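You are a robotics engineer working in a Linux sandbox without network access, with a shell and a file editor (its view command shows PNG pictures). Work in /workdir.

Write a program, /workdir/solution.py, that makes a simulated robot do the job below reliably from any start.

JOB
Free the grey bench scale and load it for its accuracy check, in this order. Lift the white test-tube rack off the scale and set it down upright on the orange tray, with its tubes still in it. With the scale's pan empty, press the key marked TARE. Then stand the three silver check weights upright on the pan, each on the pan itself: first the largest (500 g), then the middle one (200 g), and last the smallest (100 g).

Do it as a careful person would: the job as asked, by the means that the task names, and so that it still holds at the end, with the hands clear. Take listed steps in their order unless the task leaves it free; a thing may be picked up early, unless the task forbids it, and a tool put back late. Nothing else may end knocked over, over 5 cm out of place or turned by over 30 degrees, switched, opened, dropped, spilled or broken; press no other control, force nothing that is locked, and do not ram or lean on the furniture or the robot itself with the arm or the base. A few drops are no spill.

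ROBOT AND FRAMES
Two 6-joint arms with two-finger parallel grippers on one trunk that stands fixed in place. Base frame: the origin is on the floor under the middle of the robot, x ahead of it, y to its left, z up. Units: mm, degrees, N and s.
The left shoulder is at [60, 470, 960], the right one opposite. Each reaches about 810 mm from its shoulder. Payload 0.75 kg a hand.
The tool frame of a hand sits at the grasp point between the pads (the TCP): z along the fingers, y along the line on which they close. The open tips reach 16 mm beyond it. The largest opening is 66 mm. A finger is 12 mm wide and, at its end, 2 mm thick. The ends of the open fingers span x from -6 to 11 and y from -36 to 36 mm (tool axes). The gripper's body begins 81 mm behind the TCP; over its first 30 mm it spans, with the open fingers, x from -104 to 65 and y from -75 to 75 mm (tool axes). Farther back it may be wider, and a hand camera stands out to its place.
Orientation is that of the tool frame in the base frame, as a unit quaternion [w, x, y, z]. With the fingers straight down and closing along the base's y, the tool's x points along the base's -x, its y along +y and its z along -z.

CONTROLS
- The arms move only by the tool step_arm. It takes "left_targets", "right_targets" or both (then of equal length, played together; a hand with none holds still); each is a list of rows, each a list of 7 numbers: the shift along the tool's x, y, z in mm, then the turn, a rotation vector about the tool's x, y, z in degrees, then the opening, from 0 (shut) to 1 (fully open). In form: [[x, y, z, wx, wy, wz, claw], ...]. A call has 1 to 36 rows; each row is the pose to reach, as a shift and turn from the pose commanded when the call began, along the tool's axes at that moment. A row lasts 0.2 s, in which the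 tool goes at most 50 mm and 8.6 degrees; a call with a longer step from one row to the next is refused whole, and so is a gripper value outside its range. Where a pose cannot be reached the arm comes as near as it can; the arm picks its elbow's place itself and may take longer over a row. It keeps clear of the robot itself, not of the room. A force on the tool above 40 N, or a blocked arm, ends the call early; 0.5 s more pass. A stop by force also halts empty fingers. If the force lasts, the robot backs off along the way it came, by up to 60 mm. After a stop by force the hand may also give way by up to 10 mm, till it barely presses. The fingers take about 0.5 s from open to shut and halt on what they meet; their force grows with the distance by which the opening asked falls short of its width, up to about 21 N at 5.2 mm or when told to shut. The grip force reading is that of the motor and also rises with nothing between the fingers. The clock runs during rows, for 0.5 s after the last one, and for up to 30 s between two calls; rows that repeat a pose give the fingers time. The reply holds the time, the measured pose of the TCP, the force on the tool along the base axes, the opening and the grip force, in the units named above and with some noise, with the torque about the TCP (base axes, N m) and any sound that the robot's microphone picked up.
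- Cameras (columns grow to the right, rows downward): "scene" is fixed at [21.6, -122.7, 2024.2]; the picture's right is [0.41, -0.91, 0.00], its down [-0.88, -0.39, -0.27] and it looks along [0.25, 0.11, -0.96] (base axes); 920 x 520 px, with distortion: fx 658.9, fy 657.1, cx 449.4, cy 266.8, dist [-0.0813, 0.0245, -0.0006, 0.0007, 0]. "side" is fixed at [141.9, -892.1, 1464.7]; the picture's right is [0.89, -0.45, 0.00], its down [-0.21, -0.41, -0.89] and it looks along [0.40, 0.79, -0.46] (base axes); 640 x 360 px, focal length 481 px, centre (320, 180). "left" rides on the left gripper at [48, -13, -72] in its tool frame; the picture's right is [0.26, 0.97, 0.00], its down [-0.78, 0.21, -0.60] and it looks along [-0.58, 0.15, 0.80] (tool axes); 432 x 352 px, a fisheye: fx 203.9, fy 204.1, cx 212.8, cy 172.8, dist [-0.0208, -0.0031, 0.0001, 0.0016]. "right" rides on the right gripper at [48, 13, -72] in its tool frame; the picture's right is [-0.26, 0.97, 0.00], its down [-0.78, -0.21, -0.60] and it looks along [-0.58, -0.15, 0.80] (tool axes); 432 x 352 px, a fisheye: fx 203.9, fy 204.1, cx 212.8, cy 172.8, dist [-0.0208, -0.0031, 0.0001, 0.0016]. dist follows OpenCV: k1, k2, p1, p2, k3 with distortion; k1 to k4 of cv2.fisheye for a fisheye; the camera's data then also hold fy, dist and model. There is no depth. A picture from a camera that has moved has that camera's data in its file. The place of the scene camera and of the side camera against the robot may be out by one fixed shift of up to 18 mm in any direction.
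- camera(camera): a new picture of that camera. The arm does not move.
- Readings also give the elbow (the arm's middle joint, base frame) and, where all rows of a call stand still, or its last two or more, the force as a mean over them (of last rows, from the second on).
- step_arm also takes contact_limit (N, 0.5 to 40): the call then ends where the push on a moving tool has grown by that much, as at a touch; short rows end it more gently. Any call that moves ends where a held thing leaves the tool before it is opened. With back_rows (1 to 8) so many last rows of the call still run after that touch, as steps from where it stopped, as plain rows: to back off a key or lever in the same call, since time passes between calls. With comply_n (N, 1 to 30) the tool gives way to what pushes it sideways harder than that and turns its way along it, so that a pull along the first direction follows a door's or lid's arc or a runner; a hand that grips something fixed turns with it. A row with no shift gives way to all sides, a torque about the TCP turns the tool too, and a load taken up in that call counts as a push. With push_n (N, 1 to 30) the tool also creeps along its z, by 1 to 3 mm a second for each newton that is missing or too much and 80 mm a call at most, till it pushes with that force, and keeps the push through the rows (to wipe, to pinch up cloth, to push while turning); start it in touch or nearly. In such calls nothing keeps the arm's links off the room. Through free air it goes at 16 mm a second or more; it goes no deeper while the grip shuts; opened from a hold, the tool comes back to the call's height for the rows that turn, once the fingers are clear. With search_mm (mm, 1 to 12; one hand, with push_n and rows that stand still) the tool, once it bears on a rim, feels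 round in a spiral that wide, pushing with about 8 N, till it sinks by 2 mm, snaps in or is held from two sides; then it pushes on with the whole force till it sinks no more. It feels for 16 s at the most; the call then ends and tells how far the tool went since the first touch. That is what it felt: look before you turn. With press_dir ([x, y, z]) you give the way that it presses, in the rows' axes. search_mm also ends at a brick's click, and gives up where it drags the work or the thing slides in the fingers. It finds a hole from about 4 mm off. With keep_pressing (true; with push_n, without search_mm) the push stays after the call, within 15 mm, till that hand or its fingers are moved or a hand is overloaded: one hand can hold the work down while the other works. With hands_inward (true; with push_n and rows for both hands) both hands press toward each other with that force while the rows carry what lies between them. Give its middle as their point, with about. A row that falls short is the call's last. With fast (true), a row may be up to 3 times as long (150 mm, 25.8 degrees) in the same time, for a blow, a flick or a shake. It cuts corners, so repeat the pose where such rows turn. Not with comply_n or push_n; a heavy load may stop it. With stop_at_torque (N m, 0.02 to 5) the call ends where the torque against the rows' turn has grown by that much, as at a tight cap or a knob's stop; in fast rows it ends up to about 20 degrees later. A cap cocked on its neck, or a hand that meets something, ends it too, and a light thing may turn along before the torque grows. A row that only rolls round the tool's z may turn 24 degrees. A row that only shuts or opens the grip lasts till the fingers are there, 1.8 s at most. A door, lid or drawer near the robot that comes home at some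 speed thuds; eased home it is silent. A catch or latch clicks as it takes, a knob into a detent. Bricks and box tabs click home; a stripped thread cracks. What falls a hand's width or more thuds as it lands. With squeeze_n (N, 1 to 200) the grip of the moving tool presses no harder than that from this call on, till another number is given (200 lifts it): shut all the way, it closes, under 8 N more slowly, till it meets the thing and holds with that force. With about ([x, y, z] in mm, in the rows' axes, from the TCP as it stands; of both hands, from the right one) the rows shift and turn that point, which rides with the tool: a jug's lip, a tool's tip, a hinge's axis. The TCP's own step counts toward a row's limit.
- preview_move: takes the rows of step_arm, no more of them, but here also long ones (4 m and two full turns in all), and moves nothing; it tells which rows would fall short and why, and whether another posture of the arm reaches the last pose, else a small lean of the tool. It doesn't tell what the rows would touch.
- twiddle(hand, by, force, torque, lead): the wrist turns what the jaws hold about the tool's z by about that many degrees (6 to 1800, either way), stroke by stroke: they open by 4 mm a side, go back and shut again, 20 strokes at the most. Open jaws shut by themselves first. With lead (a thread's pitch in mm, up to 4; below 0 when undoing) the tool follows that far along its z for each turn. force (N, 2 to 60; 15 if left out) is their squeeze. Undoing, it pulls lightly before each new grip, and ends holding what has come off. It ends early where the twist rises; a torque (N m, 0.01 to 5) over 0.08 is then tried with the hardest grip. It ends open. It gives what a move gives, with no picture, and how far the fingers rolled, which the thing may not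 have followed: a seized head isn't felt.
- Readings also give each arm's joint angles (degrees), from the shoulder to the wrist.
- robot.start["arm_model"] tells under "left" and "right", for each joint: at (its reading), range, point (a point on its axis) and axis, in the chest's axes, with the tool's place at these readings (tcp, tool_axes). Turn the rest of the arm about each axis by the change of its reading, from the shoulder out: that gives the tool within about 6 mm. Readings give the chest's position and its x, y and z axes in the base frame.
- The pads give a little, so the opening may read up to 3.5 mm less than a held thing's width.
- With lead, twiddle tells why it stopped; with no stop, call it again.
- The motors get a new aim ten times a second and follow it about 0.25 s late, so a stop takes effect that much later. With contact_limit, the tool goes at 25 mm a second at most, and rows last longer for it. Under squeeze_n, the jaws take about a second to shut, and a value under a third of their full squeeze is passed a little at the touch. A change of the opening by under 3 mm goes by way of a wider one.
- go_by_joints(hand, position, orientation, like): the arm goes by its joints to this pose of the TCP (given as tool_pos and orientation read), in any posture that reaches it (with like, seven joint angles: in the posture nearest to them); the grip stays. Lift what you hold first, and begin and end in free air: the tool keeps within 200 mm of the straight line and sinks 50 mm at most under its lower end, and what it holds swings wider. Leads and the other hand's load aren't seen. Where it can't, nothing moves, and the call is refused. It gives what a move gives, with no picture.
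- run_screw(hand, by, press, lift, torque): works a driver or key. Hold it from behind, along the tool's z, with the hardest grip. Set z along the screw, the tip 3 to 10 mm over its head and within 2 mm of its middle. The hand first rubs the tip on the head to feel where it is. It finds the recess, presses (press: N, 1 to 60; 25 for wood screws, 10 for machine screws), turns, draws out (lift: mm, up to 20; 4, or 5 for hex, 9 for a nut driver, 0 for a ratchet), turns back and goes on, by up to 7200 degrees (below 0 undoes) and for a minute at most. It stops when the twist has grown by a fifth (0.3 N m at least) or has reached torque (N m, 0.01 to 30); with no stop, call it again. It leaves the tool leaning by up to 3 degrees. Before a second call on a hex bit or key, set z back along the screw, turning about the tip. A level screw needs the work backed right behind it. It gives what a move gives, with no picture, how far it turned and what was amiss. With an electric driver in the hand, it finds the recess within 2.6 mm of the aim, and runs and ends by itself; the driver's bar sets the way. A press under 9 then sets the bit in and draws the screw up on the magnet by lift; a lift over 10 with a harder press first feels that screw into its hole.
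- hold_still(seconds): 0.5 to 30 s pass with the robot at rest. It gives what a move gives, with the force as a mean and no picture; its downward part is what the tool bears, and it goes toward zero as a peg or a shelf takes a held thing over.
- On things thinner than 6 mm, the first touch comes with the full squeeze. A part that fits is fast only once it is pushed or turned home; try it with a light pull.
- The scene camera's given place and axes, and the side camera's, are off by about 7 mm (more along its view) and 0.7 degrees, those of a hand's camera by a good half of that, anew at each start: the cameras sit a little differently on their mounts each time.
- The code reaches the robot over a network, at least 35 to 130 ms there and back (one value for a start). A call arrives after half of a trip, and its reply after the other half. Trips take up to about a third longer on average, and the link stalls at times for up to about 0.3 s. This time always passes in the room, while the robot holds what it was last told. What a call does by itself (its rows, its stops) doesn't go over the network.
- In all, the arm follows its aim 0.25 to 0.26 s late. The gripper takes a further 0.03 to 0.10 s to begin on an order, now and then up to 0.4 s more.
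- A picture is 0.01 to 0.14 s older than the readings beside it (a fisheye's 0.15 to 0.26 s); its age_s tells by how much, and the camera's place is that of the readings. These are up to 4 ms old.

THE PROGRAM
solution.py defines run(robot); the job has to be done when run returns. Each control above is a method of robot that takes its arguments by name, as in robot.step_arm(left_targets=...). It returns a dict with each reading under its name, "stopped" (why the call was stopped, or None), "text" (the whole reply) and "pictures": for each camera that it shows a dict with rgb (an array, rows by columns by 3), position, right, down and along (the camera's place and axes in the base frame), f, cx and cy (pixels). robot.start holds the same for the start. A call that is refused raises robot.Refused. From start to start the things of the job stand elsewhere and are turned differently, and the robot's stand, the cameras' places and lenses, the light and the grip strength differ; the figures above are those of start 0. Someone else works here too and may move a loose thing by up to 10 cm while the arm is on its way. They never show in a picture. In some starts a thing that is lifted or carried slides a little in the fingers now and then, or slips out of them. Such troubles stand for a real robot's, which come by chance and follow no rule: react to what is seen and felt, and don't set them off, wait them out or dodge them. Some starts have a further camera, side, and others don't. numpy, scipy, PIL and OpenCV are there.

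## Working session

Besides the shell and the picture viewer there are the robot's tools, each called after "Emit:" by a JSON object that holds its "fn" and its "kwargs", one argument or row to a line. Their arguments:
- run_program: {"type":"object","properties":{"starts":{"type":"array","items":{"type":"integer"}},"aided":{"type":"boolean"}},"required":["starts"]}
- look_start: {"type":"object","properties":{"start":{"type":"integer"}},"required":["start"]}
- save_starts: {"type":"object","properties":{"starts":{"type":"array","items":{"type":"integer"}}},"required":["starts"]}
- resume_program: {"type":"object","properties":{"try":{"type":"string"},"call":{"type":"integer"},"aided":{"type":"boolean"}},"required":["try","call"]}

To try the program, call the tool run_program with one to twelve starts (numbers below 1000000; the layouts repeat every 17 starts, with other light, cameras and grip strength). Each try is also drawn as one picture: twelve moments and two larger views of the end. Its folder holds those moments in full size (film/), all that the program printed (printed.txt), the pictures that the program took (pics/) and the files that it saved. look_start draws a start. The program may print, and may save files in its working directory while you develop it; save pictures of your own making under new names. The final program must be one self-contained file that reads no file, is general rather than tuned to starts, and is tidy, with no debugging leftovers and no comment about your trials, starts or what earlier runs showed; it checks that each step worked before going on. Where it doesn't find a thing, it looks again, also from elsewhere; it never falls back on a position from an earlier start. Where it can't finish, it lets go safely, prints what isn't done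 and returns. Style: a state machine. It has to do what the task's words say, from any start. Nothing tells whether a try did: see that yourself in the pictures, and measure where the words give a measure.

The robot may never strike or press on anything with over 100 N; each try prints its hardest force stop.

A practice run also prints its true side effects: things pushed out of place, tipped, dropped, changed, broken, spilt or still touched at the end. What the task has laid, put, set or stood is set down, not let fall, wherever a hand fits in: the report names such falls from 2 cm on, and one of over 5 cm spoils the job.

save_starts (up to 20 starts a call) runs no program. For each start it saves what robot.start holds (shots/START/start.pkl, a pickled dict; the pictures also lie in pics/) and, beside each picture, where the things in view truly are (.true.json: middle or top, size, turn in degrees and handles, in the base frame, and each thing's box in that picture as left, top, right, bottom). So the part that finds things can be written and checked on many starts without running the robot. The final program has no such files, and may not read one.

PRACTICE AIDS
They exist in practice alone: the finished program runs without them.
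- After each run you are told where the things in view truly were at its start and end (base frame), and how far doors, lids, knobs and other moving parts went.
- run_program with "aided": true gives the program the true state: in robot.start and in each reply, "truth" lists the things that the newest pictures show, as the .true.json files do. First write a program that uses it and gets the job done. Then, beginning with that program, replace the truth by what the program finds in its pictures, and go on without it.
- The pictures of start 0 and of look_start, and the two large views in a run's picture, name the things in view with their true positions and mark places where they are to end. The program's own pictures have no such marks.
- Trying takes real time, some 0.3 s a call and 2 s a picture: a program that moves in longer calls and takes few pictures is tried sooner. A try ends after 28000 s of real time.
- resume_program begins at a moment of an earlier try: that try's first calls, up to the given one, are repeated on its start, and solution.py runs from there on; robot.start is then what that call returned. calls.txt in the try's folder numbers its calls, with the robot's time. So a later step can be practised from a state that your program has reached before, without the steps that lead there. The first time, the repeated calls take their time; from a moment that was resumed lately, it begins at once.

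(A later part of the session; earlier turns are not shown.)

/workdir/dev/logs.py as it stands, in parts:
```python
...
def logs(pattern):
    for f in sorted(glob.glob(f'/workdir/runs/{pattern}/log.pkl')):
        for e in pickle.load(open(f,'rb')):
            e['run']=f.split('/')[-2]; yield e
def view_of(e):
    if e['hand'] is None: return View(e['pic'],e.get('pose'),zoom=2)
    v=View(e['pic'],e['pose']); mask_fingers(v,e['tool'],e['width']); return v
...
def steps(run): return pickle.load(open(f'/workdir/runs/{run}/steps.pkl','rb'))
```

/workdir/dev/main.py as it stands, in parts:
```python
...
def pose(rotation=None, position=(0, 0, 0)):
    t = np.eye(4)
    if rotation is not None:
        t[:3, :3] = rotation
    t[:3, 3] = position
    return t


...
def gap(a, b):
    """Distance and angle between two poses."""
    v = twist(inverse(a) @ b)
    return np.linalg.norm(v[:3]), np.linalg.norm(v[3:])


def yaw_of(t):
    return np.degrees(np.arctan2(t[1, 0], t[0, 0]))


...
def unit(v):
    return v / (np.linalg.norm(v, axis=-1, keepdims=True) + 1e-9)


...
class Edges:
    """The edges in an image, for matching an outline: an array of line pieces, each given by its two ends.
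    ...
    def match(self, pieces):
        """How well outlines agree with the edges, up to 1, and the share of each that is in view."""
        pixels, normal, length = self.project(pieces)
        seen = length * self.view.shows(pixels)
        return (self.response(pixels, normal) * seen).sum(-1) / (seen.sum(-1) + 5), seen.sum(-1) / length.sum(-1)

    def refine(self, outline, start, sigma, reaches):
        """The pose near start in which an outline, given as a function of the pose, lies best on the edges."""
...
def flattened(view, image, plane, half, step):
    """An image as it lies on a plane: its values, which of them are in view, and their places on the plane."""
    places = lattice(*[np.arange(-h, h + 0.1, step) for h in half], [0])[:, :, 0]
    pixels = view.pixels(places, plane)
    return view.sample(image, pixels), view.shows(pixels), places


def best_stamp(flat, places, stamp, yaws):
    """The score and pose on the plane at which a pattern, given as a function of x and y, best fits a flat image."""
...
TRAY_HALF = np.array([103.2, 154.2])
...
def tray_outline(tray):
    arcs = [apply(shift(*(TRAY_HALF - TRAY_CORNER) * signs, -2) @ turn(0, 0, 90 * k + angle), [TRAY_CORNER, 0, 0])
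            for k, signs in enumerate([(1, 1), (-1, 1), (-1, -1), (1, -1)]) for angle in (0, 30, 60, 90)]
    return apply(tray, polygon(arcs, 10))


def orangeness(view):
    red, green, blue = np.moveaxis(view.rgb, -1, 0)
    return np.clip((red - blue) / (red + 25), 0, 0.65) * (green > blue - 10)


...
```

View /workdir/dev/a.png

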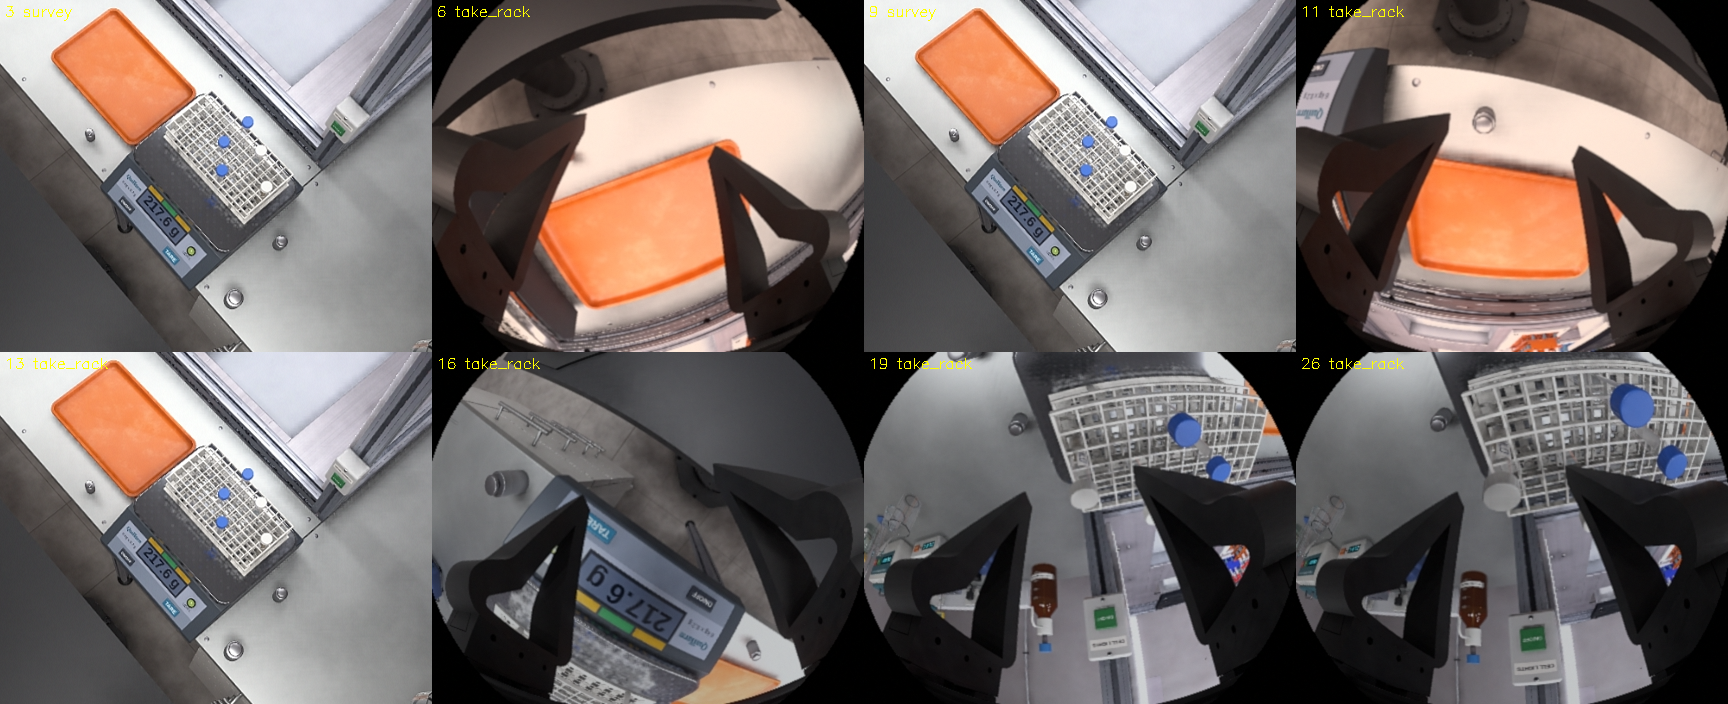

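```bash
cd /workdir; cat > dev/t_ty.py <<'E'
from logs import *
import sys
def truth_tray(e):
    t=e['truth'].get('orange tray') or next((v for k,v in e['truth'].items() if 'tray' in k),None); return t
rows=[]
for e in logs(sys.argv[1]):
    R=e['room']
    if e['hand'] is None or R['tray'] is None or e['tag']!='take_rack' or e['load']: continue
    v=view_of(e)
    d=unit(R['tray'][:3,3]-v.pose[:3,3])@v.pose[:3,2]
    if d<.93: continue
    known=R['tray']; o=orangeness(v)
    flat, seen, places = flattened(v, o, known, TRAY_HALF+70, 4)
    score, place = best_stamp(np.clip(flat / 0.15 - 1, -0.5, 1) * seen, places, tray_stamp, np.arange(-90, 90, 3))
    edges = Edges(v, o, 0.015)
    tray = edges.refine(tray_outline, known@place, [10,10,10,4,4,4], [14, 7, 3])
    runs = np.abs(unit(np.diff(tray_outline(np.eye(4)), axis=1)[:, 0]))
    agreement, share = np.transpose([edges.match(tray_outline(tray)[runs[:, axis] > 0.5]) for axis in (0, 1)])
    ins=(np.abs(places[...,:2])<TRAY_HALF-20).all(-1)&seen; out=(np.abs(places[...,:2])>TRAY_HALF+25).any(-1)&seen
    print(e['run'],e['n'],e['hand'],'score %.2f'%score,place[:2,3],'%.0f'%yaw_of(place),'agr',np.round(agreement*100),np.round(share*100),'in %.2f out %.2f'%(np.median(flat[ins]),np.median(flat[out])),'gap',np.round(gap(tray,known)))
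E
python dev/t_ty.py '0[12][0789]_*'
```

```text
017_start0 5 left score 0.59 [-29.2   3.8] 0 agr [70. 69.] [100.  59.] in 0.33 out 0.01 gap [24.  4.]
017_start11 6 left score 0.48 [-1.2 -8.2] 0 agr [74. 70.] [53. 78.] in 0.51 out 0.00 gap [8. 7.]
017_start12 5 left score 0.41 [-17.2 -12.2] 0 agr [71. 78.] [15. 76.] in 0.47 out 0.00 gap [16.  6.]
017_start14 5 left score 0.42 [ 2.8 55.8] 3 agr [76. 76.] [53. 73.] in 0.52 out 0.00 gap [50.  6.]
017_start16 5 left score 0.39 [-9.2 11.8] -3 agr [67. 64.] [15. 73.] in 0.48 out 0.00 gap [9. 3.]
017_start3 6 left score 0.45 [-21.2  -4.2] 0 agr [64. 76.] [10. 76.] in 0.41 out 0.00 gap [24.  2.]
017_start7 5 left score 0.38 [-9.2 -4.2] 0 agr [62. 72.] [16. 73.] in 0.65 out 0.00 gap [8. 2.]
017_start8 6 left score 0.44 [-29.2  -4.2] 3 agr [68. 76.] [30. 80.] in 0.34 out 0.00 gap [23.  5.]
018_start17 5 left score 0.62 [-25.2  15.8] 0 agr [74. 75.] [100.  65.] in 0.52 out 0.01 gap [24.  4.]
018_start29 5 left score 0.44 [-25.2  -8.2] 0 agr [72. 76.] [19. 76.] in 0.48 out 0.04 gap [18.  6.]
018_start7 5 left score 0.39 [-9.2 -4.2] 0 agr [64. 73.] [16. 71.] in 0.65 out 0.00 gap [8. 2.]
018_start9 5 left score 0.43 [-21.2  -8.2] -3 agr [69. 73.] [22. 75.] in 0.52 out 0.03 gap [24.  2.]
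020_start36 6 left score 0.52 [ 10.8 -20.2] 3 agr [62. 76.] [73. 84.] in 0.59 out 0.06 gap [19.  3.]
020_start37 5 left score 0.47 [ 26.8 -12.2] 0 agr [64. 68.] [35. 79.] in 0.28 out 0.00 gap [27.  2.]
020_start38 6 left score 0.50 [ 6.8 15.8] 0 agr [63. 73.] [81. 46.] in 0.50 out 0.02 gap [4. 2.]
020_start39 5 left score 0.45 [-25.2  19.8] 0 agr [74. 74.] [74. 74.] in 0.46 out 0.00 gap [20.  9.]
020_start40 6 left score 0.40 [ 18.8 -60.2] 3 agr [ 4. 67.] [20. 78.] in 0.49 out 0.14 gap [57.  7.]
020_start40 11 left score 0.37 [14.8 -4.2] 3 agr [70. 73.] [20. 74.] in 0.54 out 0.13 gap [5. 3.]
020_start47 5 left score 0.38 [  6.8 -20.2] 0 agr [71. 70.] [33. 81.] in 0.52 out 0.05 gap [19.  5.]
020_start49 5 left score 0.45 [ 2.8 -8.2] -3 agr [72. 79.] [19. 76.] in 0.60 out 0.07 gap [12.  5.]
```

```bash
cd /workdir; cat dev/parts/b_fingers.py dev/parts/d_arm.py dev/parts/m_plan.py; cat dev/ed.py dev/mk.sh
```

```text
# ---------------------------------------------------------------- the fingers in a hand's picture

FULL_OPENING = 66.0
TIP = np.array([3.9, 0.0, 15.5])  # between the finger ends, in the tool frame


def finger_section(behind, opening):
    """Corners of the finger on the +y side, so far behind its end: inner back, inner front, outer front, outer back."""
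    back, front = -0.75 - 0.347 * behind, 8.66 + 0.208 * behind
    inner, outer = opening / 2 + 0.091 * behind, opening / 2 + 1.5 + 0.411 * behind
    z = TIP[2] - behind
    return np.array([[back, inner, z], [front, inner, z], [front, outer, z], [back, outer, z]])


def mask_fingers(view, tool, opening):
    """Marks what the fingers hide as out of view."""
    sections = np.array([finger_section(behind, opening) for behind in (0, 15, 30, 42, 55, 70, 85)])
    sections[4:, 1:3, 0] += 9  # the knuckle
    for side, k in itertools.product((1, -1), range(len(sections) - 1)):
        view.hide(sections[k:k + 2] * [1, side, 1], tool)


def finger_outline(opening):
    """Points on the outline of both fingers as the hand's camera sees it, and the lines' directions."""
    root, end, far = (finger_section(behind, opening) for behind in (0, 2, 40))
    edges = [(end[0], far[0], 10), (end[2], far[2] * 0.7 + end[2] * 0.3, 8),
             (root[0] + [2, 0, 0], root[1] - [3, 0, 0], 5)]
    points = np.concatenate([np.linspace(a, b, n) for a, b, n in edges])
    tangents = np.concatenate([np.tile(unit(b - a), (n, 1)) for a, b, n in edges])
    return np.r_[points, points * [1, -1, 1]], np.r_[tangents, tangents * [1, -1, 1]]


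def calibrate_mount(picture, stated, opening):
    """The camera's pose in the tool frame, found from the fingers' outline, and the share of it that was seen."""
    view = View(picture, stated)
    root = ndimage.gaussian_filter(np.sqrt(view.grey), 0.7)
    points, tangents = finger_outline(opening)
    cores = np.c_[np.full(len(points), 2.5), np.sign(points[:, 1]) * (opening / 2 + 5), np.full(len(points), -8)]
    normal = normals(view, np.eye(4), points, tangents)
    normal *= np.sign(((view.pixels(points) - view.pixels(cores)) * normal).sum(1))[:, None]

    def edge(pixels):
        rise = view.sample(root, pixels + 0.8 * normal) - view.sample(root, pixels - 0.8 * normal)
        return rise * (view.sample(root, pixels - 2.5 * normal) < 11)

    steps = lattice(*[np.arange(-12, 12.1)] * 3).reshape(-1, 3)
    scores = np.clip(edge(view.pixels(points + steps[:, None])), -1, 2).mean(1) - 0.0005 * (steps ** 2).sum(1)
    tool = shift(*steps[scores.argmax()])
    for reach in (3, 2):
        tries = view.pixels(points, tool) + np.arange(-reach, reach + 0.1, 0.2)[:, None, None] * normal
        rise = edge(tries)
        found, weight = tries[rise.argmax(0), np.arange(len(points))], np.clip(rise.max(0) / 2, 0, 1) ** 2
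        tool = fit_pose(lambda t: ((view.pixels(points, t) - found) * normal).sum(1) * weight / 0.3,
                        tool, [4, 4, 4, 0.2, 0.2, 0.2])
    return inverse(tool) @ stated, np.mean(edge(view.pixels(points, tool)) > 1)


# ---------------------------------------------------------------- the arms
# Joints: waist, shoulder, elbow, forearm roll, wrist pitch, hand roll, all counted as on the right arm.

UPPER_ARM = np.array([60.0, 0.0, 300.0])
FOREARM = 300.0
HAND_LENGTH = 200.0
JOINT_RANGE = np.array([[-175, 175], [-104, 70], [2, 178], [-175, 175], [-105, 126], [-175, 175]])
JOINT_FRICTION = np.array([0.2, 0.9, 0.55, 0.15, 0.25, 0.2])  # how far a moving joint trails its command
JOINT_SAG = np.array([0.0, 1.0, 0.3, 0.0, 0.0, 0.0])


def about(axis, angles):
    """Rotation matrices about a coordinate axis, for an array of angles."""
    c, s = np.cos(np.radians(angles)), np.sin(np.radians(angles))
    i, j = (axis + 1) % 3, (axis + 2) % 3
    r = np.zeros(np.shape(angles) + (3, 3))
    r[..., axis, axis], r[..., i, i], r[..., j, j], r[..., j, i], r[..., i, j] = 1, c, c, s, -s
    return r


def forward(shoulder, q):
    """Tool poses, elbows and wrists for an array of joint angles."""
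    upper = about(2, q[..., 0]) @ about(1, q[..., 1])
    fore = upper @ about(1, q[..., 2])
    elbow = shoulder + upper @ UPPER_ARM
    wrist = elbow + FOREARM * fore[..., 2]
    tool = np.tile(np.eye(4), q.shape[:-1] + (1, 1))
    tool[..., :3, :3] = fore @ about(2, q[..., 3]) @ about(1, q[..., 4]) @ about(2, q[..., 5])
    tool[..., :3, 3] = wrist + HAND_LENGTH * tool[..., :3, 2]
    return tool, elbow, wrist


def backward(shoulder, tool):
    """Joint angles, with the elbow up and the wrist bent forward, for an array of tool poses; NaN out of reach."""
    wrist = tool[..., :3, 3] - HAND_LENGTH * tool[..., :3, 2] - shoulder
    out, span, upper = np.hypot(wrist[..., 0], wrist[..., 1]), np.linalg.norm(wrist, axis=-1), np.linalg.norm(UPPER_ARM)
    slope = np.arctan2(out, wrist[..., 2])
    with np.errstate(invalid="ignore"):
        lift = slope - np.arccos((upper ** 2 + span ** 2 - FOREARM ** 2) / (2 * upper * span))
        drop = slope + np.arccos((FOREARM ** 2 + span ** 2 - upper ** 2) / (2 * FOREARM * span))
    waist, lift = np.arctan2(wrist[..., 1], wrist[..., 0]), lift - np.arctan2(UPPER_ARM[0], UPPER_ARM[2])
    m = np.swapaxes(about(2, np.degrees(waist)) @ about(1, np.degrees(drop)), -1, -2) @ tool[..., :3, :3]
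    return np.degrees(np.stack([waist, lift, drop - lift, np.arctan2(m[..., 1, 2], m[..., 0, 2]),
                                np.arccos(np.clip(m[..., 2, 2], -1, 1)), np.arctan2(m[..., 2, 1], -m[..., 2, 0])], -1))


def reading_pose(reply, name):
    w, x, y, z = reply[name + "_orientation"]
    return pose(Rotation.from_quat([x, y, z, w]).as_matrix(), reply[name + "_tool_pos"])


# ---------------------------------------------------------------- planning
# In a stance the fingers lean from straight down toward a heading; their closing line is level, but for a cant.

DOWN = pose(np.diag([-1.0, 1.0, -1.0]))
HAND_BLOCKS = [((-22, -75, -111), (22, 75, -81)), ((-104, -24, -135), (-22, 24, -81)),
               ((30, -28, -95), (65, 28, -62)), ((-35, -40, -225), (35, 40, -111))]
FINGER_BLOCK = (-25, -58, -81), (25, 58, 15)


def stance(position, heading, lean, cant=0):
    """Tool poses for arrays of positions, headings and leans."""
    rotation = about(2, heading) @ about(0, cant) @ about(1, -np.asarray(lean, float)) @ DOWN[:3, :3]
    tool = np.tile(np.eye(4), np.broadcast_shapes(rotation.shape[:-2], np.shape(position)[:-1]) + (1, 1))
    tool[..., :3, :3], tool[..., :3, 3] = rotation, position
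    return tool


def block_points(low, high, spacing=28):
    """Points all over a block."""
    return lattice(*[np.linspace(a, b, int((b - a) / spacing) + 2) for a, b in zip(low, high)]).reshape(-1, 3)


def block_planes(frame, low, high):
    """The faces of a block, as rows that give a point's distance outside each."""
    return np.c_[np.r_[np.eye(3), -np.eye(3)], np.r_[np.negative(high), low]] @ inverse(frame)


def hand_points(opening):
    finger = np.concatenate([finger_section(behind, opening) for behind in (0, 18, 36, 54, 72)])
    return np.concatenate([finger, finger * [1, -1, 1]] + [block_points(*block) for block in HAND_BLOCKS])


def strain(hand, tools):
    """How awkward tool poses are for an arm: over 1000 at its limits, and infinite beyond them."""
    q = hand.solve(tools)
    _, elbow, wrist = forward(hand.shoulder, q)
    span = np.linalg.norm(wrist - hand.shoulder, axis=-1)
    corners = np.array([[-104, 0, -135, 1], [65, 0, -95, 1], [0, 75, -111, 1], [0, -75, -111, 1], [0, 0, 15, 1]])
    corners = np.einsum("...ij,pj->...pi", tools[..., :3, :], corners)
    forearm, offset = unit(elbow - wrist)[..., None, :], corners - wrist[..., None, :]
    off_arm = np.linalg.norm(offset - forearm * np.maximum((offset * forearm).sum(-1, keepdims=True), 0), axis=-1)
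    off_base = np.linalg.norm((corners - hand.shoulder)[..., :2], axis=-1)
    leeway = np.minimum(q - JOINT_RANGE[:, 0], JOINT_RANGE[:, 1] - q).min(-1)
    easy = (leeway > 4) & (span < 599) & (q[..., 4] > 15) & (off_arm.min(-1) > 55) & (off_base.min(-1) > 115)
    cost = (np.maximum(span - 525, 0) / 30) ** 2 + (np.maximum(230 - span, 0) / 30) ** 2
    cost += (q[..., 3] / 70) ** 2 + (q[..., 5] / 130) ** 2 + 1000 * ~easy
    return np.where(leeway > -2, cost, np.inf)


def crowding(hand, tools, points, solids, margin):
    """How near the arm and points that ride with the tool come to solids: a cost and the least distance."""
    _, elbow, wrist = forward(hand.shoulder, np.nan_to_num(hand.solve(tools)))
    links = np.concatenate([np.linspace(wrist, elbow, 11, axis=-2), np.linspace(elbow, hand.shoulder, 8, axis=-2)[..., 1:4, :]], -2)
    aside = 22 * unit(np.cross(wrist - hand.shoulder, [0, 0, 1]))[..., None, :]
    world = np.concatenate([points @ np.swapaxes(tools[..., :3, :3], -1, -2) + tools[..., None, :3, 3],
                            links + aside - [0, 0, 32], links - aside - [0, 0, 32]], -2)
    cost, least = np.zeros(tools.shape[:-2]), np.full(tools.shape[:-2], np.inf)
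    for planes in solids:
        distance = (world @ planes[:, :3].T + planes[:, 3]).max(-1)
        cost = cost + 10 * (np.maximum(1 - distance / margin, 0) ** 4).sum(-1)
        least = np.minimum(least, distance.min(-1))
    return cost, least


def rate(hand, ways, points, solids, margin=25):
    """The cost of each of several ways, given as rows of tool poses."""
    cost = strain(hand, ways).max(-1)
    able = cost < 1000
    if able.any():
        near, least = crowding(hand, ways[able], points, solids, margin)
        cost[able] += near.max(-1) + 1000 * (least.min(-1) < 2)
    return cost


def polar(hand, tool):
    """A tool pose as distance and bearing from the shoulder, height, heading off that bearing, lean and cant."""
    x, y, z = tool[:3, 3] - hand.shoulder * [1, 1, 0]
    bearing, heading, cant = np.degrees([np.arctan2(y, x), np.arctan2(-tool[0, 1], tool[1, 1]), np.arcsin(tool[2, 1])])
    fingers = about(0, -cant) @ about(2, -heading) @ tool[:3, 2]
    lean = np.degrees(np.arctan2(fingers[0], -fingers[2]))
    return np.array([np.hypot(x, y), bearing, z, wrap(heading - bearing), lean, cant])


def from_polar(hand, values):
    radius, bearing, z, heading, lean, cant = np.moveaxis(values, -1, 0)
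    position = np.stack([radius * np.cos(np.radians(bearing)), radius * np.sin(np.radians(bearing)), z], -1)
    return stance(position + hand.shoulder * [1, 1, 0], heading + bearing, lean, cant)


def detours(hand, goal):
    """Ways to a goal: up and back by more or less, across, and down again. A load may rise late, or sink early."""
    first, last = polar(hand, hand.tool), polar(hand, goal)
    if hand.load:
        spans = [(0, 1)] + ([(0.25, 1), (0.4, 1), (0.55, 1)] if first[2] < last[2] else [(0, 0.85), (0, 0.7)])
        choices = spans, (0, 20, 50, 100), [-90], (-80, -40, 0, 50, 130), (0, 50, 130)
    else:
        least_leans = [-90] if min(first[4], last[4]) > 0 else [-90, 5]
        choices = [(0, 1)], (-40, 0, 20, 45, 90, 150), least_leans, (0, 50, 130), (0, 50, 130)
    ways = []
    for span, rise, lean, *pulls in itertools.product(*choices):
        stops = first + np.outer([0, *np.repeat(span, 2), 1], last - first)
        stops[:, 2] = np.repeat([first[2], last[2]], 3)
        stops[2:4, 2] = np.maximum(stops[2:4, 2], max(first[2], last[2]) + rise)
        stops[2:4, 4] = np.maximum(stops[2:4, 4], lean)
        stops[1:5, 0] -= np.repeat(pulls, 2) * [span[0] > 0, 1, 1, span[1] < 1]
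        counts = [6 * (span[0] > 0), 5, 20 - 6 * (span != (0, 1)), 5, 6 * (span[1] < 1)]
        ways.append(np.concatenate([np.linspace(a, b, n + 1)[1:] for a, b, n in zip(stops, stops[1:], counts)]))
    return from_polar(hand, np.array(ways))


def route(hand, goal, solids, hazard):
    """Tool poses along the best free way to a goal. A load is kept away from where a function rates the hazard high."""
    points, margin, ways = hand.points(), 28 if hand.load else 50, detours(hand, goal)
    places = ways[..., :3, 3]
    steps = np.linalg.norm(np.diff(places, axis=1, prepend=np.tile(hand.tool[:3, 3], (len(ways), 1, 1))), axis=-1)
    cost = steps.sum(1) / 150 + (0.5 if hand.load else 0.1) * strain(hand, ways).mean(1)
    if hand.load:
        cost += (steps * hazard(carried(ways @ hand.load.held, np.multiply(hand.load.block[0], [0, 0, 1])))).sum(1) / 100
    at_ends = crowding(hand, np.array([hand.tool, goal]), points, solids, margin)[1].min()
    best, choice = np.inf, None
    for group in np.array_split(np.argsort(cost), len(ways) // 10):
        if cost[group[0]] < best:
            near, least = crowding(hand, ways[group], points, solids, margin)
            total = cost[group] + near.mean(1) + np.maximum(min(16, at_ends) - least.min(1), 0)
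            total[least.min(1) < min(2, at_ends - 2)] = np.inf
            if total.min() < best:
                best, choice = total.min(), group[total.argmin()]
    if choice is None:
        raise Trouble(f"no free way for the {hand.name} hand")
    return ways[choice]
def edit(name, *pairs):
    p='/workdir/dev/parts/'+name; s=open(p).read()
    for a,b in pairs:
        if isinstance(a,tuple):
            i=s.index(a[0]); j=s.index(a[1],i) if a[1] else len(s); s=s[:i]+b+s[j:]
        else:
            assert s.count(a)==1,(name,a,s.count(a)); s=s.replace(a,b)
    open(p,'w').write(s)
cat /workdir/dev/parts/*.py > /workdir/dev/main.py
```

```bash
cd /workdir; cat dev/parts/p_moves.py; cat runs/020_start47/printed.txt runs/020_start47/trace.txt
```

```text
# ---------------------------------------------------------------- choosing grips

PINCH_OPENING = 54.0
PINCH_DEPTH = 13.0
PASSING_HEIGHT = PAN_TOP + RACK_HEIGHT + 22  # of the rack's deck
STANDOFF = 75.0
PLAY = 20.0  # how much wider than a weight the fingers open


def pinch(end, facing, lean):
    """The tool in the rack's frame, its tips level with the deck: one outside an end plate, one over the third cell."""
    column = -RACK_PITCH[0] / 2 * np.cos(np.radians(facing))
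    return stance([column, end * 99.5, 0], facing, lean) @ shift(*-TIP)


def rate_pinch(hand, grip, room, rack, rise):
    """The cost of a grip on the rack, of coming to it and of raising it."""
    tool = rack @ pinch(*grip)
    way = np.array([tool, shift(0, 0, rise) @ tool, tool @ shift(0, 0, -60)])
    return rate(hand, way[None], hand_points(PINCH_OPENING), room.solids(("rack", "switch box")))[0]


def plan_rack(hands, room, holding=None):
    """The legs of the rack's way to the tray, each a hand, its grip and the pose in which it gives the rack up.

    A grip is an end, a facing and a lean; holding is the hand and grip that have the rack already."""
    picks, drops = {}, {}
    for who in itertools.product(hands, itertools.product((-1, 1), (0, 180), (0, 7, 14, 21))):
        leaning = (who[1][2] / 11) ** 3
        if holding:
            picks[who] = 0 if who == holding else np.inf
        else:
            picks[who] = leaning + rate_pinch(*who, room, room.rack, 15)
        drops[who] = min(((leaning + rate_pinch(*who, room, bed, 60), bed) for bed in room.beds()), key=lambda drop: drop[0])
    plans = [(picks[who] + drops[who][0], [(*who, drops[who][1])]) for who in picks]
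    meetings = [level(*spot) for spot in itertools.product(range(340, 461, 30), range(-80, 41, 30), [PASSING_HEIGHT], (0, 180))]
    for meeting in meetings + [room.rack] * bool(holding):
        extra = 2 * room.hazard(meeting[:3, 3] - [0, 0, RACK_HEIGHT]) + (4 if meeting is room.rack else 10)
        there = {who: rate_pinch(*who, room, meeting, 0) for who in picks if min(picks[who], drops[who][0]) < 1000}
        if meeting is room.rack:
            there[holding] = 0
        for giver, taker in itertools.product(there, there):
            if giver[0] is not taker[0] and giver[1][0] != taker[1][0]:
                cost = extra + picks[giver] + there[giver] + there[taker] + drops[taker][0]
                plans.append((cost, [(*giver, meeting), (*taker, drops[taker][1])]))
    cost, legs = min(plans, key=lambda plan: plan[0])
    if cost > 1000:
        raise Trouble("the rack or the tray is out of reach")
    return legs


def weight_grips(size, headings, leans):
    """Tools in the frame of a weight, with their tips a little past the middle of its body."""
    return stance([0, 0, 0.2 * WEIGHTS[size][1] + 13], headings, leans) @ shift(-TIP[0], 0, 6 - TIP[2])


def side_grips(size, leans):
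    """Grips on a lying weight at leans from its axis, each with the camera on either side."""
    rolls = np.array([0, -14, 14])
    return [weight_grips(size, rolls + heading, sign * lean) for lean in leans for heading, sign in ((0, 1), (180, -1))]


def standing_off(tools):
    """Poses a way back along the fingers, and above the weights."""
    back = tools @ shift(0, 0, -STANDOFF)
    back[..., 2, 3] = np.maximum(back[..., 2, 3], BENCH + 110)
    return back


def approach(tools):
    """Rows of poses on the way between grips and their standoffs."""
    return np.stack([tools, shift(0, 0, 15) @ tools, tools @ shift(0, 0, -35), standing_off(tools)], -3)


def rate_grips(hand, room, size, tools, without=(), margin=25):
    """The costs of grips on a weight; the finger ends may come down to what it rests on."""
    points = np.r_[hand_points(WEIGHTS[size][0] + PLAY), block_points((-8, -8, 0), (16, 8, 10))]
    return rate(hand, approach(shift(0, 0, 2.5) @ tools), points, room.solids((size, *without)), margin)


def pan_places(room, size, reserved):
    """Poses in which a weight may stand on the pan, and their costs: off its middle, or near reserved points."""
    diameter, height = WEIGHTS[size]
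    spots = lattice([-60, -20, 20], np.linspace(-90, 90, 5), [0], np.arange(0, 360, 22.5)).reshape(-1, 4)
    places = room.pan @ np.array([level(*spot) for spot in spots])
    low = reserved[reserved[:, 2] < PAN_TOP + height + 20]
    apart = np.linalg.norm(places[:, None, :2, 3] - low[:, :2], axis=-1).min(1, initial=500) - diameter / 2
    return places, (spots[:, :2] ** 2).sum(1) / 110 ** 2 + 200 * np.maximum(1 - apart / 40, 0) ** 4


def handier_places(hands, room, size):
    """Other poses for a lying weight, well inside the bench or the pan, and the costs of standing it up from them."""
    spots = np.r_[room.bench_points(60, 45), apply(room.pan, lattice([-45, 0, 45], [-70, 0, 70], [0]).reshape(-1, 3))]
    away = np.linalg.norm((spots - room.weights[size][:3, 3]) * [1, 1, 2], axis=1)
    spots, away = spots[away < 400], away[away < 400]
    places = moved(np.array([lying(size, yaw) for yaw in range(0, 360, 20)]), spots[:, None]).reshape(-1, 4, 4)
    costs = np.min([rate_grips(hand, room, size, places @ weight_grips(size, 0, 48)) for hand in hands], 0)
    costs += np.repeat(away / 20, 18)
    best = np.argsort(costs)[:150]
    return places[best], costs[best]


def plan_spot(hand, room, size, grip, places, leeway=0):
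    """The best of some places for a weight that is held in a grip, judged a leeway higher: its cost and the tool pose."""
    tools = places[0] @ grip
    cost = places[1] + rate_grips(hand, room, size, shift(0, 0, leeway) @ tools, ("pan",), 35)
    return cost.min(), tools[cost.argmin()]


def plan_transfer(hands, room, size, grips, places):
    """The hand that best takes a weight to one of some places, its tool poses at both ends, and those places; or None.

    The grips come in sets, and the easiest of each set is tried."""
    options = []
    for hand, alike in itertools.product(hands, grips):
        cost = rate_grips(hand, room, size, room.weights[size] @ alike)
        grip = alike[cost.argmin()]
        lean = polar(hand, room.weights[size] @ grip)[4]
        options.append((cost.min() + ((lean - 12) / 25) ** 2, hand, grip))
    best, plan = 1000, None
    for cost, hand, grip in sorted(options, key=lambda option: option[0]):
        if cost < best:
            more, spot = plan_spot(hand, room, size, grip, places)
            if cost + more < best:
                best, plan = cost + more, (hand, room.weights[size] @ grip, spot, places)
    return plan


def plan_weight(hands, room, size, reserved):
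    """The transfer that stands a weight on the pan, or else lays it so that this can be done; or None."""
    places = pan_places(room, size, reserved)
    if stands(room.weights[size]):
        grips = [weight_grips(size, np.arange(0, 360, 7.5), lean) for lean in (-24, -12, 0, 12, 24, 36, 44, 52)]
        return plan_transfer(hands, room, size, grips, places)
    return (plan_transfer(hands, room, size, side_grips(size, (44, 48, 52)), places)
            or plan_transfer(hands, room, size, side_grips(size, range(42, 139, 16)), handier_places(hands, room, size)))


def reserve(hands, room, sizes):
    """Points over the pan that the hands will need when they bring these later weights."""
    reserved = np.zeros((0, 3))
    for size in reversed(sizes):
        plan = size in room.weights and plan_weight(hands, room, size, reserved)
        if plan:
            reserved = np.r_[reserved, carried(approach(plan[2]), hand_points(WEIGHTS[size][0] + PLAY)).reshape(-1, 3)]
    return reserved


def plan_key(hands, room):
    """The hand that best presses the TARE key, and its tool in the key's frame as it touches."""
    headings, leans = lattice(np.arange(-60, 61, 15), [0, 12, 24, 35]).reshape(-1, 2).T
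    tools = room.pan @ stance(KEY[:3, 3], headings, leans) @ shift(*-TIP)
    ways = np.stack([tools, standing_off(tools)], 1)
    slant = np.degrees(np.arccos(np.clip(-tools[:, :3, 2] @ (room.pan @ KEY)[:3, 2], -1, 1)))
    costs = np.array([rate(hand, ways, hand_points(0)[40:], room.solids()) + (slant / 20) ** 2 for hand in hands])
    if costs.min() > 1000:
        raise Trouble("the TARE key is out of reach")
    which, index = np.unravel_index(costs.argmin(), costs.shape)
    return hands[which], inverse(room.pan @ KEY) @ tools[index]


def plan_look(hands, room, place, distance, preferred=0):
    """The hand that best sees a place from about a distance, past its fingers, and its tool pose for that."""
    headings, leans = lattice(np.arange(-90, 91, 15), [-40, -25, -10, 5]).reshape(-1, 2).T
    options = []
    for hand, stretch in itertools.product(hands, (1, 1.3, 1.7, 2.1)):
        eye = hand.mount[:3, 3]
        sight = np.linspace(eye, eye + stretch * distance * unit([0, 0, -40] - eye), 10)
        tools = stance(place, headings, leans) @ shift(*-sight[-1])
        points = np.r_[hand_points(FULL_OPENING), sight[:1 if room.front is None else 6]]
        cost = rate(hand, tools[:, None], points, room.solids(), 70)
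        cost += 5 * (stretch - 1) + ((headings - preferred) / 50) ** 2 + ((leans + 30) / 20) ** 2
        options.append((cost.min(), hand, tools[cost.argmin()]))
    cost, hand, tool = min(options, key=lambda option: option[0])
    if cost > 1000:
        raise Trouble("there is no place to look from")
    return hand, tool


def vantage(hand, tool):
    """An easy stance near a tool pose: a little nearer the shoulder and leaning more, as far as need be."""
    tools = from_polar(hand, polar(hand, tool) + np.arange(10)[:, None] * [-10, 0, 0, 0, 2, 0])
    return tools[np.argmin(strain(hand, tools) + np.arange(10) * 0.5)]
[115] carry_weight: the left hand stopped in row 4 (left hand): the force on the tool passed its limit at 40 N (the readings are from after the stop); the commanded pose is now the measured one
[116] carry_weight: the left hand stopped in row 5 (left hand): the force on the tool passed its limit at 40 N (the readings are from after the stop); the commanded pose is now the measured one
The scale is tared and loaded.
calls 208
survey@0 take_rack@3 take_rack@7 take_rack@9 carry_rack@44 set_rack@55 survey@84 press_tare@87 survey@97 take_weight@100 carry_weight@114 recover@115 carry_weight@115 recover@116 carry_weight@116 set_weight@124 survey@138 take_weight@141 take_weight@144 carry_weight@155 set_weight@161 survey@168 take_weight@172 carry_weight@186 set_weight@193 survey@205
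[('tray', 1.2), ('scale', 4.6), ('rack 62', 5.3), ('rack 25', 5.6), ('key', 5.6), ('large', 5.5), ('scale', 0.3), ('middle', 1.1), ('small', 5.6)]
```

```bash
cd /workdir; cat > dev/x.py <<'E'
from logs import *
S=steps('020_start47')
for s in S:
    if 101<=s['n']<=140:
        print(s['n'],s['state'],np.array(s['left_tool_pos']),np.array(s['left_force']),'|F| %.0f'%np.linalg.norm(s['left_force']),np.array(s['left_joint angles']),s['left_grip_width'],bool(s['stopped']))
print([s['text'] for s in S if s['n']==115][0])
import collections
for f in sorted(glob.glob('/workdir/runs/0[12]*/steps.pkl')):
    run=f.split('/')[-2]
    if run<'014': continue
    S=steps(run); st=[(s['n'],s['state']) for s in S if s['stopped']]
    mx=max((max(np.linalg.norm(s[h+'_force']) for h in('left','right')),s['n'],s['state']) for s in S)
    print(run,'max %.0f'%mx[0],mx[1:],st)
E
python dev/x.py
```

```text
101 take_weight [  93.7  750.2 1169.2] [ 1.9 -4.9 -6.6] |F| 8 [-86.6 -20.7   0.   91.2   5.   95.2  -4.1] 56.7 False
102 take_weight [ 327.    12.1 1077.4] [-7.4 13.6 -5.1] |F| 16 [ 64.    7.7   0.   87.2 -16.5  44.6  24.6] 56.7 False
103 take_weight [375.3 -65.1 958.9] [-9.4 18.1 -0.3] |F| 20 [ 63.2  30.    0.   76.5 -21.3  33.4  30.5] 56.7 False
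105 take_weight [398.9 -79.3 913.7] [-9.3 18.6  1.4] |F| 21 [ 61.5  37.8   0.   71.8 -20.7  30.3  30.4] 56.7 False
107 take_weight [ 422.  -100.4  888.7] [-11.9  22.    0.4] |F| 25 [ 60.4  45.8   0.   62.  -18.6  31.2  27.6] 56.7 False
108 take_weight [420.7 -99.2 886.9] [-5.7  9.   0. ] |F| 11 [ 60.4  45.9   0.   61.9 -17.6  31.9  26.8] 56.7 False
109 take_weight [421.4 -98.8 887.4] [ 5.  -7.3  0.3] |F| 9 [ 60.4  45.9   0.   62.  -18.2  31.9  26.8] 56.7 False
110 take_weight [421.2 -99.2 887.6] [  8.6 -15.3  -0.4] |F| 18 [ 60.4  45.8   0.   62.  -18.2  31.7  27.1] 56.7 False
111 take_weight [420.3 -99.9 887.5] [ 6.1 -7.6 -2.2] |F| 10 [ 60.5  45.8   0.   62.  -18.2  31.7  27.2] 56.7 False
112 take_weight [419.4 -99.7 886.5] [ 10.6 -18.4  -3. ] |F| 21 [ 60.5  45.8   0.   62.2 -18.1  31.7  27.2] 56.7 False
113 take_weight [418.3 -98.5 883.3] [ 2.7 -5.2  0. ] |F| 6 [ 60.6  45.7   0.   62.9 -18.3  31.1  27.7] 35.7 False
114 take_weight [416.4 -96.5 884.5] [-2.   4.7 -7.8] |F| 9 [ 60.5  45.6   0.   62.1 -16.7  33.4  25.8] 35.7 False
115 carry_weight [409.9 -86.  883.5] [-11.   22.    0.4] |F| 25 [ 60.6  43.9   0.   64.7 -16.1  34.7  25.3] 35.7 True
116 carry_weight [400.3 -71.7 884.7] [-3.6  4.8  0.2] |F| 6 [ 60.7  41.6   0.   67.4 -15.   37.5  24.1] 35.8 True
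117 carry_weight [388.4 -53.3 916.1] [ 11.7 -19.1  -9.4] |F| 24 [ 60.8  35.8   0.   70.7 -13.6  41.9  22.2] 35.8 False
118 carry_weight [375.4 -37.3 993.6] [ 10.3 -15.2  -7.8] |F| 20 [ 61.   27.1   0.   71.1 -11.6  48.5  19.9] 35.8 False
119 carry_weight [ 386.7  -10.6 1021.7] [ 13.4 -24.1  -1.1] |F| 28 [ 58.8  22.3   0.   73.9 -11.7  49.4  19.7] 35.8 False
120 carry_weight [ 423.6   40.4 1021.7] [ 13.5 -20.3  -2.6] |F| 25 [ 53.   17.6   0.   81.6 -12.9  44.8  21.4] 35.8 False
121 carry_weight [ 452.    91.7 1023.4] [ 15.2 -17.2  -2.2] |F| 23 [ 47.5  13.3   0.   88.4 -14.7  40.7  23.7] 35.8 False
122 carry_weight [ 476.   146.9 1024.7] [ 16.  -14.6  -2. ] |F| 22 [ 41.5   9.1   0.   95.  -16.6  36.3  26.1] 35.8 False
123 carry_weight [ 509.6  161.9 1031.5] [-13.8  10.3 -10.6] |F| 20 [ 37.9  11.5   0.   90.9 -16.3  36.3  25.4] 35.8 False
124 carry_weight [ 528.5  149.7 1020.9] [-16.4  11.1 -10. ] |F| 22 [ 37.6  16.7   0.   85.1 -15.4  37.9  24.2] 35.8 False
125 set_weight [ 530.1  150.6 1009.3] [ 3.  -1.7  2.4] |F| 4 [ 37.6  17.3   0.   86.5 -16.7  36.   26. ] 35.8 False
126 set_weight [ 528.5  149.2 1007.5] [ 4.3 -4.9  1.8] |F| 7 [ 37.6  17.3   0.   86.7 -15.7  35.8  24.9] 35.8 False
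127 set_weight [ 528.8  149.7 1007.3] [ 0.6 -0.8 -2.2] |F| 2 [ 37.6  17.3   0.   86.8 -16.   35.8  25.3] 35.8 False
128 set_weight [ 528.3  149.1 1007.1] [ -8.    7.1 -10.6] |F| 15 [ 37.6  17.3   0.   86.7 -15.6  35.8  25. ] 35.8 False
129 set_weight [ 528.4  148.9 1007.8] [ -5.9   6.1 -11.8] |F| 15 [ 37.6  17.3   0.   86.6 -15.5  36.   24.7] 35.8 False
130 set_weight [ 530.2  148.7 1011. ] [ 1.2  1.  -7.9] |F| 8 [ 37.7  17.3   0.   86.3 -16.5  35.9  25.6] 35.8 False
131 set_weight [ 528.7  150.  1002.5] [ 7.9 -6.1  0.3] |F| 10 [ 37.7  17.3   0.   88.1 -17.6  34.   26.8] 35.8 False
132 set_weight [528.3 150.6 999.1] [ 1.2  1.  -2.4] |F| 3 [ 37.8  17.3   0.   88.8 -18.2  33.4  27.4] 35.8 False
133 set_weight [527.5 151.  995.9] [ 3.3 -2.7  2.1] |F| 5 [ 37.8  17.3   0.   89.4 -18.5  32.8  27.8] 35.8 False
134 set_weight [527.6 150.9 994. ] [ 4.7 -3.8  4.9] |F| 8 [ 37.8  17.3   0.   90.  -19.   31.8  28.3] 35.8 False
135 set_weight [528.1 150.5 993.5] [ 4.5 -3.4  6. ] |F| 8 [ 37.8  17.3   0.   90.3 -19.4  31.1  28.7] 35.7 False
136 set_weight [528.1 150.3 993.4] [ 2.1 -2.3  1.1] |F| 3 [ 37.8  17.3   0.   90.3 -19.2  31.   28.6] 56.8 False
137 set_weight [ 504.7  158.5 1022.2] [ 14.3 -10.5   1.2] |F| 18 [ 39.   11.3   0.   93.6 -19.9  33.4  29.6] 56.8 False
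138 set_weight [ 477.8  166.4 1046.6] [13.4 -9.5  2.1] |F| 17 [ 39.9   6.    0.   95.2 -16.5  38.5  26.8] 56.8 False
139 survey [  97.4  727.5 1187.6] [ -3.   -7.7 -12.7] |F| 15 [-85.1 -25.7   0.   92.    4.4  95.7  -3.8] 56.8 False
140 survey [  98.   727.6 1187.8] [ 0.5 -5.6 -8.2] |F| 10 [-85.1 -25.7   0.   91.9   4.6  95.7  -3.8] 65.7 False
clock: 225.3
left_tool_pos: [409.9, -86.0, 883.5]
left_orientation: [0.305, 0.365, 0.87, -0.131]
left_force: [-11.0, 22.0, 0.4]
left_moment: [0.27, 0.26, 0.12]
left_grip_width: 35.7
left_finger_force: 27.1
left_joint angles: [60.6, 43.9, 0.0, 64.7, -16.1, 34.7, 25.3]
left_elbow: [180.3, 252.5, 1134.6]
right_tool_pos: [81.8, -743.2, 1174.8]
right_orientation: [0.108, 0.671, 0.728, -0.091]
right_force: [-0.7, -0.2, 0.1]
right_moment: [0.0, 0.01, -0.02]
right_grip_width: 66.1
right_finger_force: 0.1
right_joint angles: [-86.2, -22.9, 0.0, 91.9, 1.0, 94.8, -0.6]
right_elbow: [57.2, -407.7, 1261.2]
left joints allow a turn about the tool's z of: [200.0, -150.0]
chest position: [-0.1, 0.1, 960.0]
chest axes: [[1.0, 0.0, 0.0], [0.0, 1.0, 0.0], [0.0, 0.0, 1.0]]
stops so far: 1, the hardest at 40 N
stopped in row 4 (left hand): the force on the tool passed its limit at 40 N (the readings are from after the stop); the commanded pose is now the measured one
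014_start10 max 28 (12, 'take_rack') []
014_start13 max 34 (116, 'carry_weight') [(87, 'carry_weight'), (88, 'carry_weight'), (89, 'carry_weight')]
014_start15 max 29 (18, 'take_rack') [(94, 'carry_weight'), (95, 'carry_weight')]
014_start2 max 33 (54, 'pass_rack') []
014_start3 max 23 (4, 'take_rack') []
014_start4 max 29 (50, 'carry_rack') []
014_start5 max 18 (1, 'survey') []
014_start6 max 31 (166, 'take_weight') []
015_start10 max 32 (203, 'take_weight') [(136, 'carry_weight')]
015_start15 max 36 (134, 'carry_weight') []
015_start4 max 33 (235, 'take_weight') []
015_start5 max 29 (37, 'pass_rack') []
016_start11 max 28 (15, 'take_rack') []
016_start13 max 30 (15, 'take_rack') [(121, 'carry_weight')]
016_start7 max 31 (100, 'take_rack') [(119, 'take_rack')]
016_start8 max 23 (24, 'take_rack') []
017_start0 max 29 (44, 'pass_rack') []
017_start11 max 32 (140, 'carry_weight') []
017_start12 max 31 (47, 'pass_rack') []
017_start14 max 28 (13, 'take_rack') []
017_start16 max 31 (126, 'carry_weight') []
017_start3 max 27 (44, 'pass_rack') [(117, 'carry_weight')]
017_start7 max 40 (216, 'take_rack') [(167, 'find_tray'), (221, 'carry_rack')]
017_start8 max 28 (42, 'pass_rack') [(228, 'carry_weight')]
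017_start9 max 15 (2, 'survey') []
018_start17 max 36 (242, 'carry_weight') []
018_start29 max 36 (46, 'pass_rack') []
018_start7 max 25 (205, 'carry_weight') []
018_start9 max 35 (140, 'carry_weight') [(119, 'carry_weight')]
020_start36 max 29 (202, 'carry_weight') []
020_start37 max 26 (42, 'carry_rack') []
020_start38 max 36 (207, 'recover') []
020_start39 max 32 (82, 'pass_rack') []
020_start40 max 33 (123, 'carry_rack') []
020_start44 max 28 (40, 'carry_rack') []
020_start47 max 33 (18, 'take_rack') [(115, 'carry_weight'), (116, 'carry_weight')]
020_start49 max 36 (109, 'carry_weight') []
```

```bash
cd /workdir; cat > dev/t_lift.py <<'E'
from logs import *
import sys
for f in sorted(glob.glob(f'/workdir/runs/{sys.argv[1]}/steps.pkl')):
    run=f.split('/')[-2]
    S=steps(run); out=[]
    for i in range(4,len(S)-2):
        if S[i]['state']=='take_weight' and S[i+1]['state']=='carry_weight':
            h=min(('left','right'),key=lambda h:S[i][h+'_grip_width'])
            j=i
            while S[j-1][h+'_grip_width']<S[i][h+'_grip_width']+3: j-=1
            p=lambda k:np.array(S[k][h+'_tool_pos'])
            out.append('w%.0f n%d lift %.0f side %.0f next %s%s'%(S[i][h+'_grip_width'],i-j,(p(i)-p(j))[2],np.linalg.norm((p(i)-p(j))[:2]),np.round(p(i+1)-p(i)),' STOP' if S[i+1]['stopped'] else ''))
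    print(run,' | '.join(out))
E
python dev/t_lift.py '0[12][06789]_*'
```

```text
016_start11 
016_start13 w36 n1 lift 3 side 2 next [-5.  6. -1.] STOP | w26 n1 lift 5 side 1 next [-139.  144.  135.] | w20 n1 lift 17 side 1 next [ 123. -255.  111.]
016_start7 w36 n1 lift 6 side 3 next [-39. 184. 136.] | w26 n1 lift 10 side 1 next [-154.  343.  139.] | w20 n1 lift 13 side 1 next [ 139. -326.  134.]
016_start8 
017_start0 w36 n1 lift 8 side 3 next [-2. -4. 53.] | w26 n1 lift 7 side 3 next [-23.  -2.  52.] | w21 n1 lift 12 side 0 next [-13. -23.  25.]
017_start11 w36 n1 lift 16 side 2 next [31.  6. 54.] | w26 n1 lift 9 side 2 next [-20.  -6.  53.] | w20 n1 lift 18 side 0 next [ 18. -27.  51.]
017_start12 w35 n1 lift 11 side 1 next [-1. -0. 54.] | w26 n1 lift 18 side 1 next [-10.   0.  30.] | w20 n1 lift 17 side 2 next [-0.  2. 52.]
017_start14 w36 n1 lift 14 side 3 next [16. -2. 50.] | w26 n1 lift 15 side 1 next [12. 49.  2.] | w20 n1 lift 16 side 1 next [  1. -50.  -1.]
017_start16 w36 n1 lift 10 side 3 next [-2. -2. 52.] | w26 n1 lift 13 side 1 next [-26.  43.   0.] | w20 n1 lift 17 side 0 next [ 17. -27.  55.]
017_start3 w36 n1 lift 12 side 1 next [ 0. -1. 55.] | w36 n1 lift 15 side 2 next [11. -8. 50.] | w26 n1 lift 14 side 1 next [-18.   9.  54.] | w20 n1 lift 19 side 2 next [12. 14. 55.]
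017_start7 w36 n1 lift 6 side 4 next [-19.   2.  57.] | w26 n1 lift 15 side 1 next [ 0.  0. 31.]
017_start8 w36 n1 lift 11 side 2 next [ 3. 43.  4.] | w26 n1 lift 12 side 0 next [-19.  -7.  56.] STOP | w26 n1 lift 10 side 0 next [-18.  -9.  51.] | w20 n1 lift 17 side 2 next [  9. -53.  -2.]
017_start9 
018_start17 w35 n1 lift 6 side 2 next [-20.  -4.  55.] | w26 n1 lift 8 side 1 next [-22.  -4.  53.] | w20 n1 lift 12 side 0 next [ 0.  0. 54.]
018_start29 w36 n1 lift 14 side 1 next [15.  4. 53.] | w26 n1 lift 16 side 2 next [-20.   2.  53.] | w20 n1 lift 14 side 1 next [-10. -26.  25.]
018_start7 w36 n1 lift 9 side 1 next [-21.   1.  54.] | w26 n1 lift 11 side 0 next [-10.   2.  30.] | w20 n1 lift 11 side 0 next [ 35. -46.   0.]
018_start9 w36 n1 lift 6 side 2 next [ 2.  0. 66.] STOP | w36 n1 lift 7 side 4 next [-2.  1. 53.] | w26 n1 lift 12 side 1 next [-24.  50.   0.] | w20 n1 lift 6 side 1 next [ -9. -20.  53.]
020_start36 w36 n1 lift 12 side 2 next [-1. -3. 52.] | w26 n1 lift 15 side 2 next [ 8. 44.  5.] | w20 n1 lift 14 side 1 next [ 0. -2. 52.]
020_start37 w36 n1 lift 11 side 2 next [-2. -0. 53.] | w26 n1 lift 13 side 2 next [20. 49.  1.] | w20 n1 lift 17 side 2 next [11. 14. 55.]
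020_start38 w36 n1 lift 7 side 1 next [-1. -2. 54.] | w26 n1 lift 7 side 2 next [-11.   2.  33.] | w20 n1 lift 13 side 0 next [-10.  -6.  34.]
020_start39 w36 n1 lift 19 side 1 next [52. 25. -1.] | w26 n1 lift 16 side 1 next [-33.  38.   0.] | w20 n1 lift 12 side 0 next [-1.  0. 52.]
020_start40 w36 n1 lift 16 side 2 next [12.  6. 50.] | w26 n1 lift 19 side 3 next [17.  4. 53.] | w20 n1 lift 7 side 2 next [-11. -19.  53.]
020_start44 
020_start47 w36 n1 lift 1 side 3 next [-6. 10. -1.] STOP | w26 n1 lift 5 side 2 next [-17. -12.  55.] | w20 n1 lift 17 side 2 next [15. -4. 52.]
020_start49 w36 n1 lift 4 side 0 next [ 9. 13. 54.] | w26 n1 lift 9 side 1 next [-0. -1. 50.] | w20 n1 lift 19 side 2 next [ 38. -39.  -1.]
```

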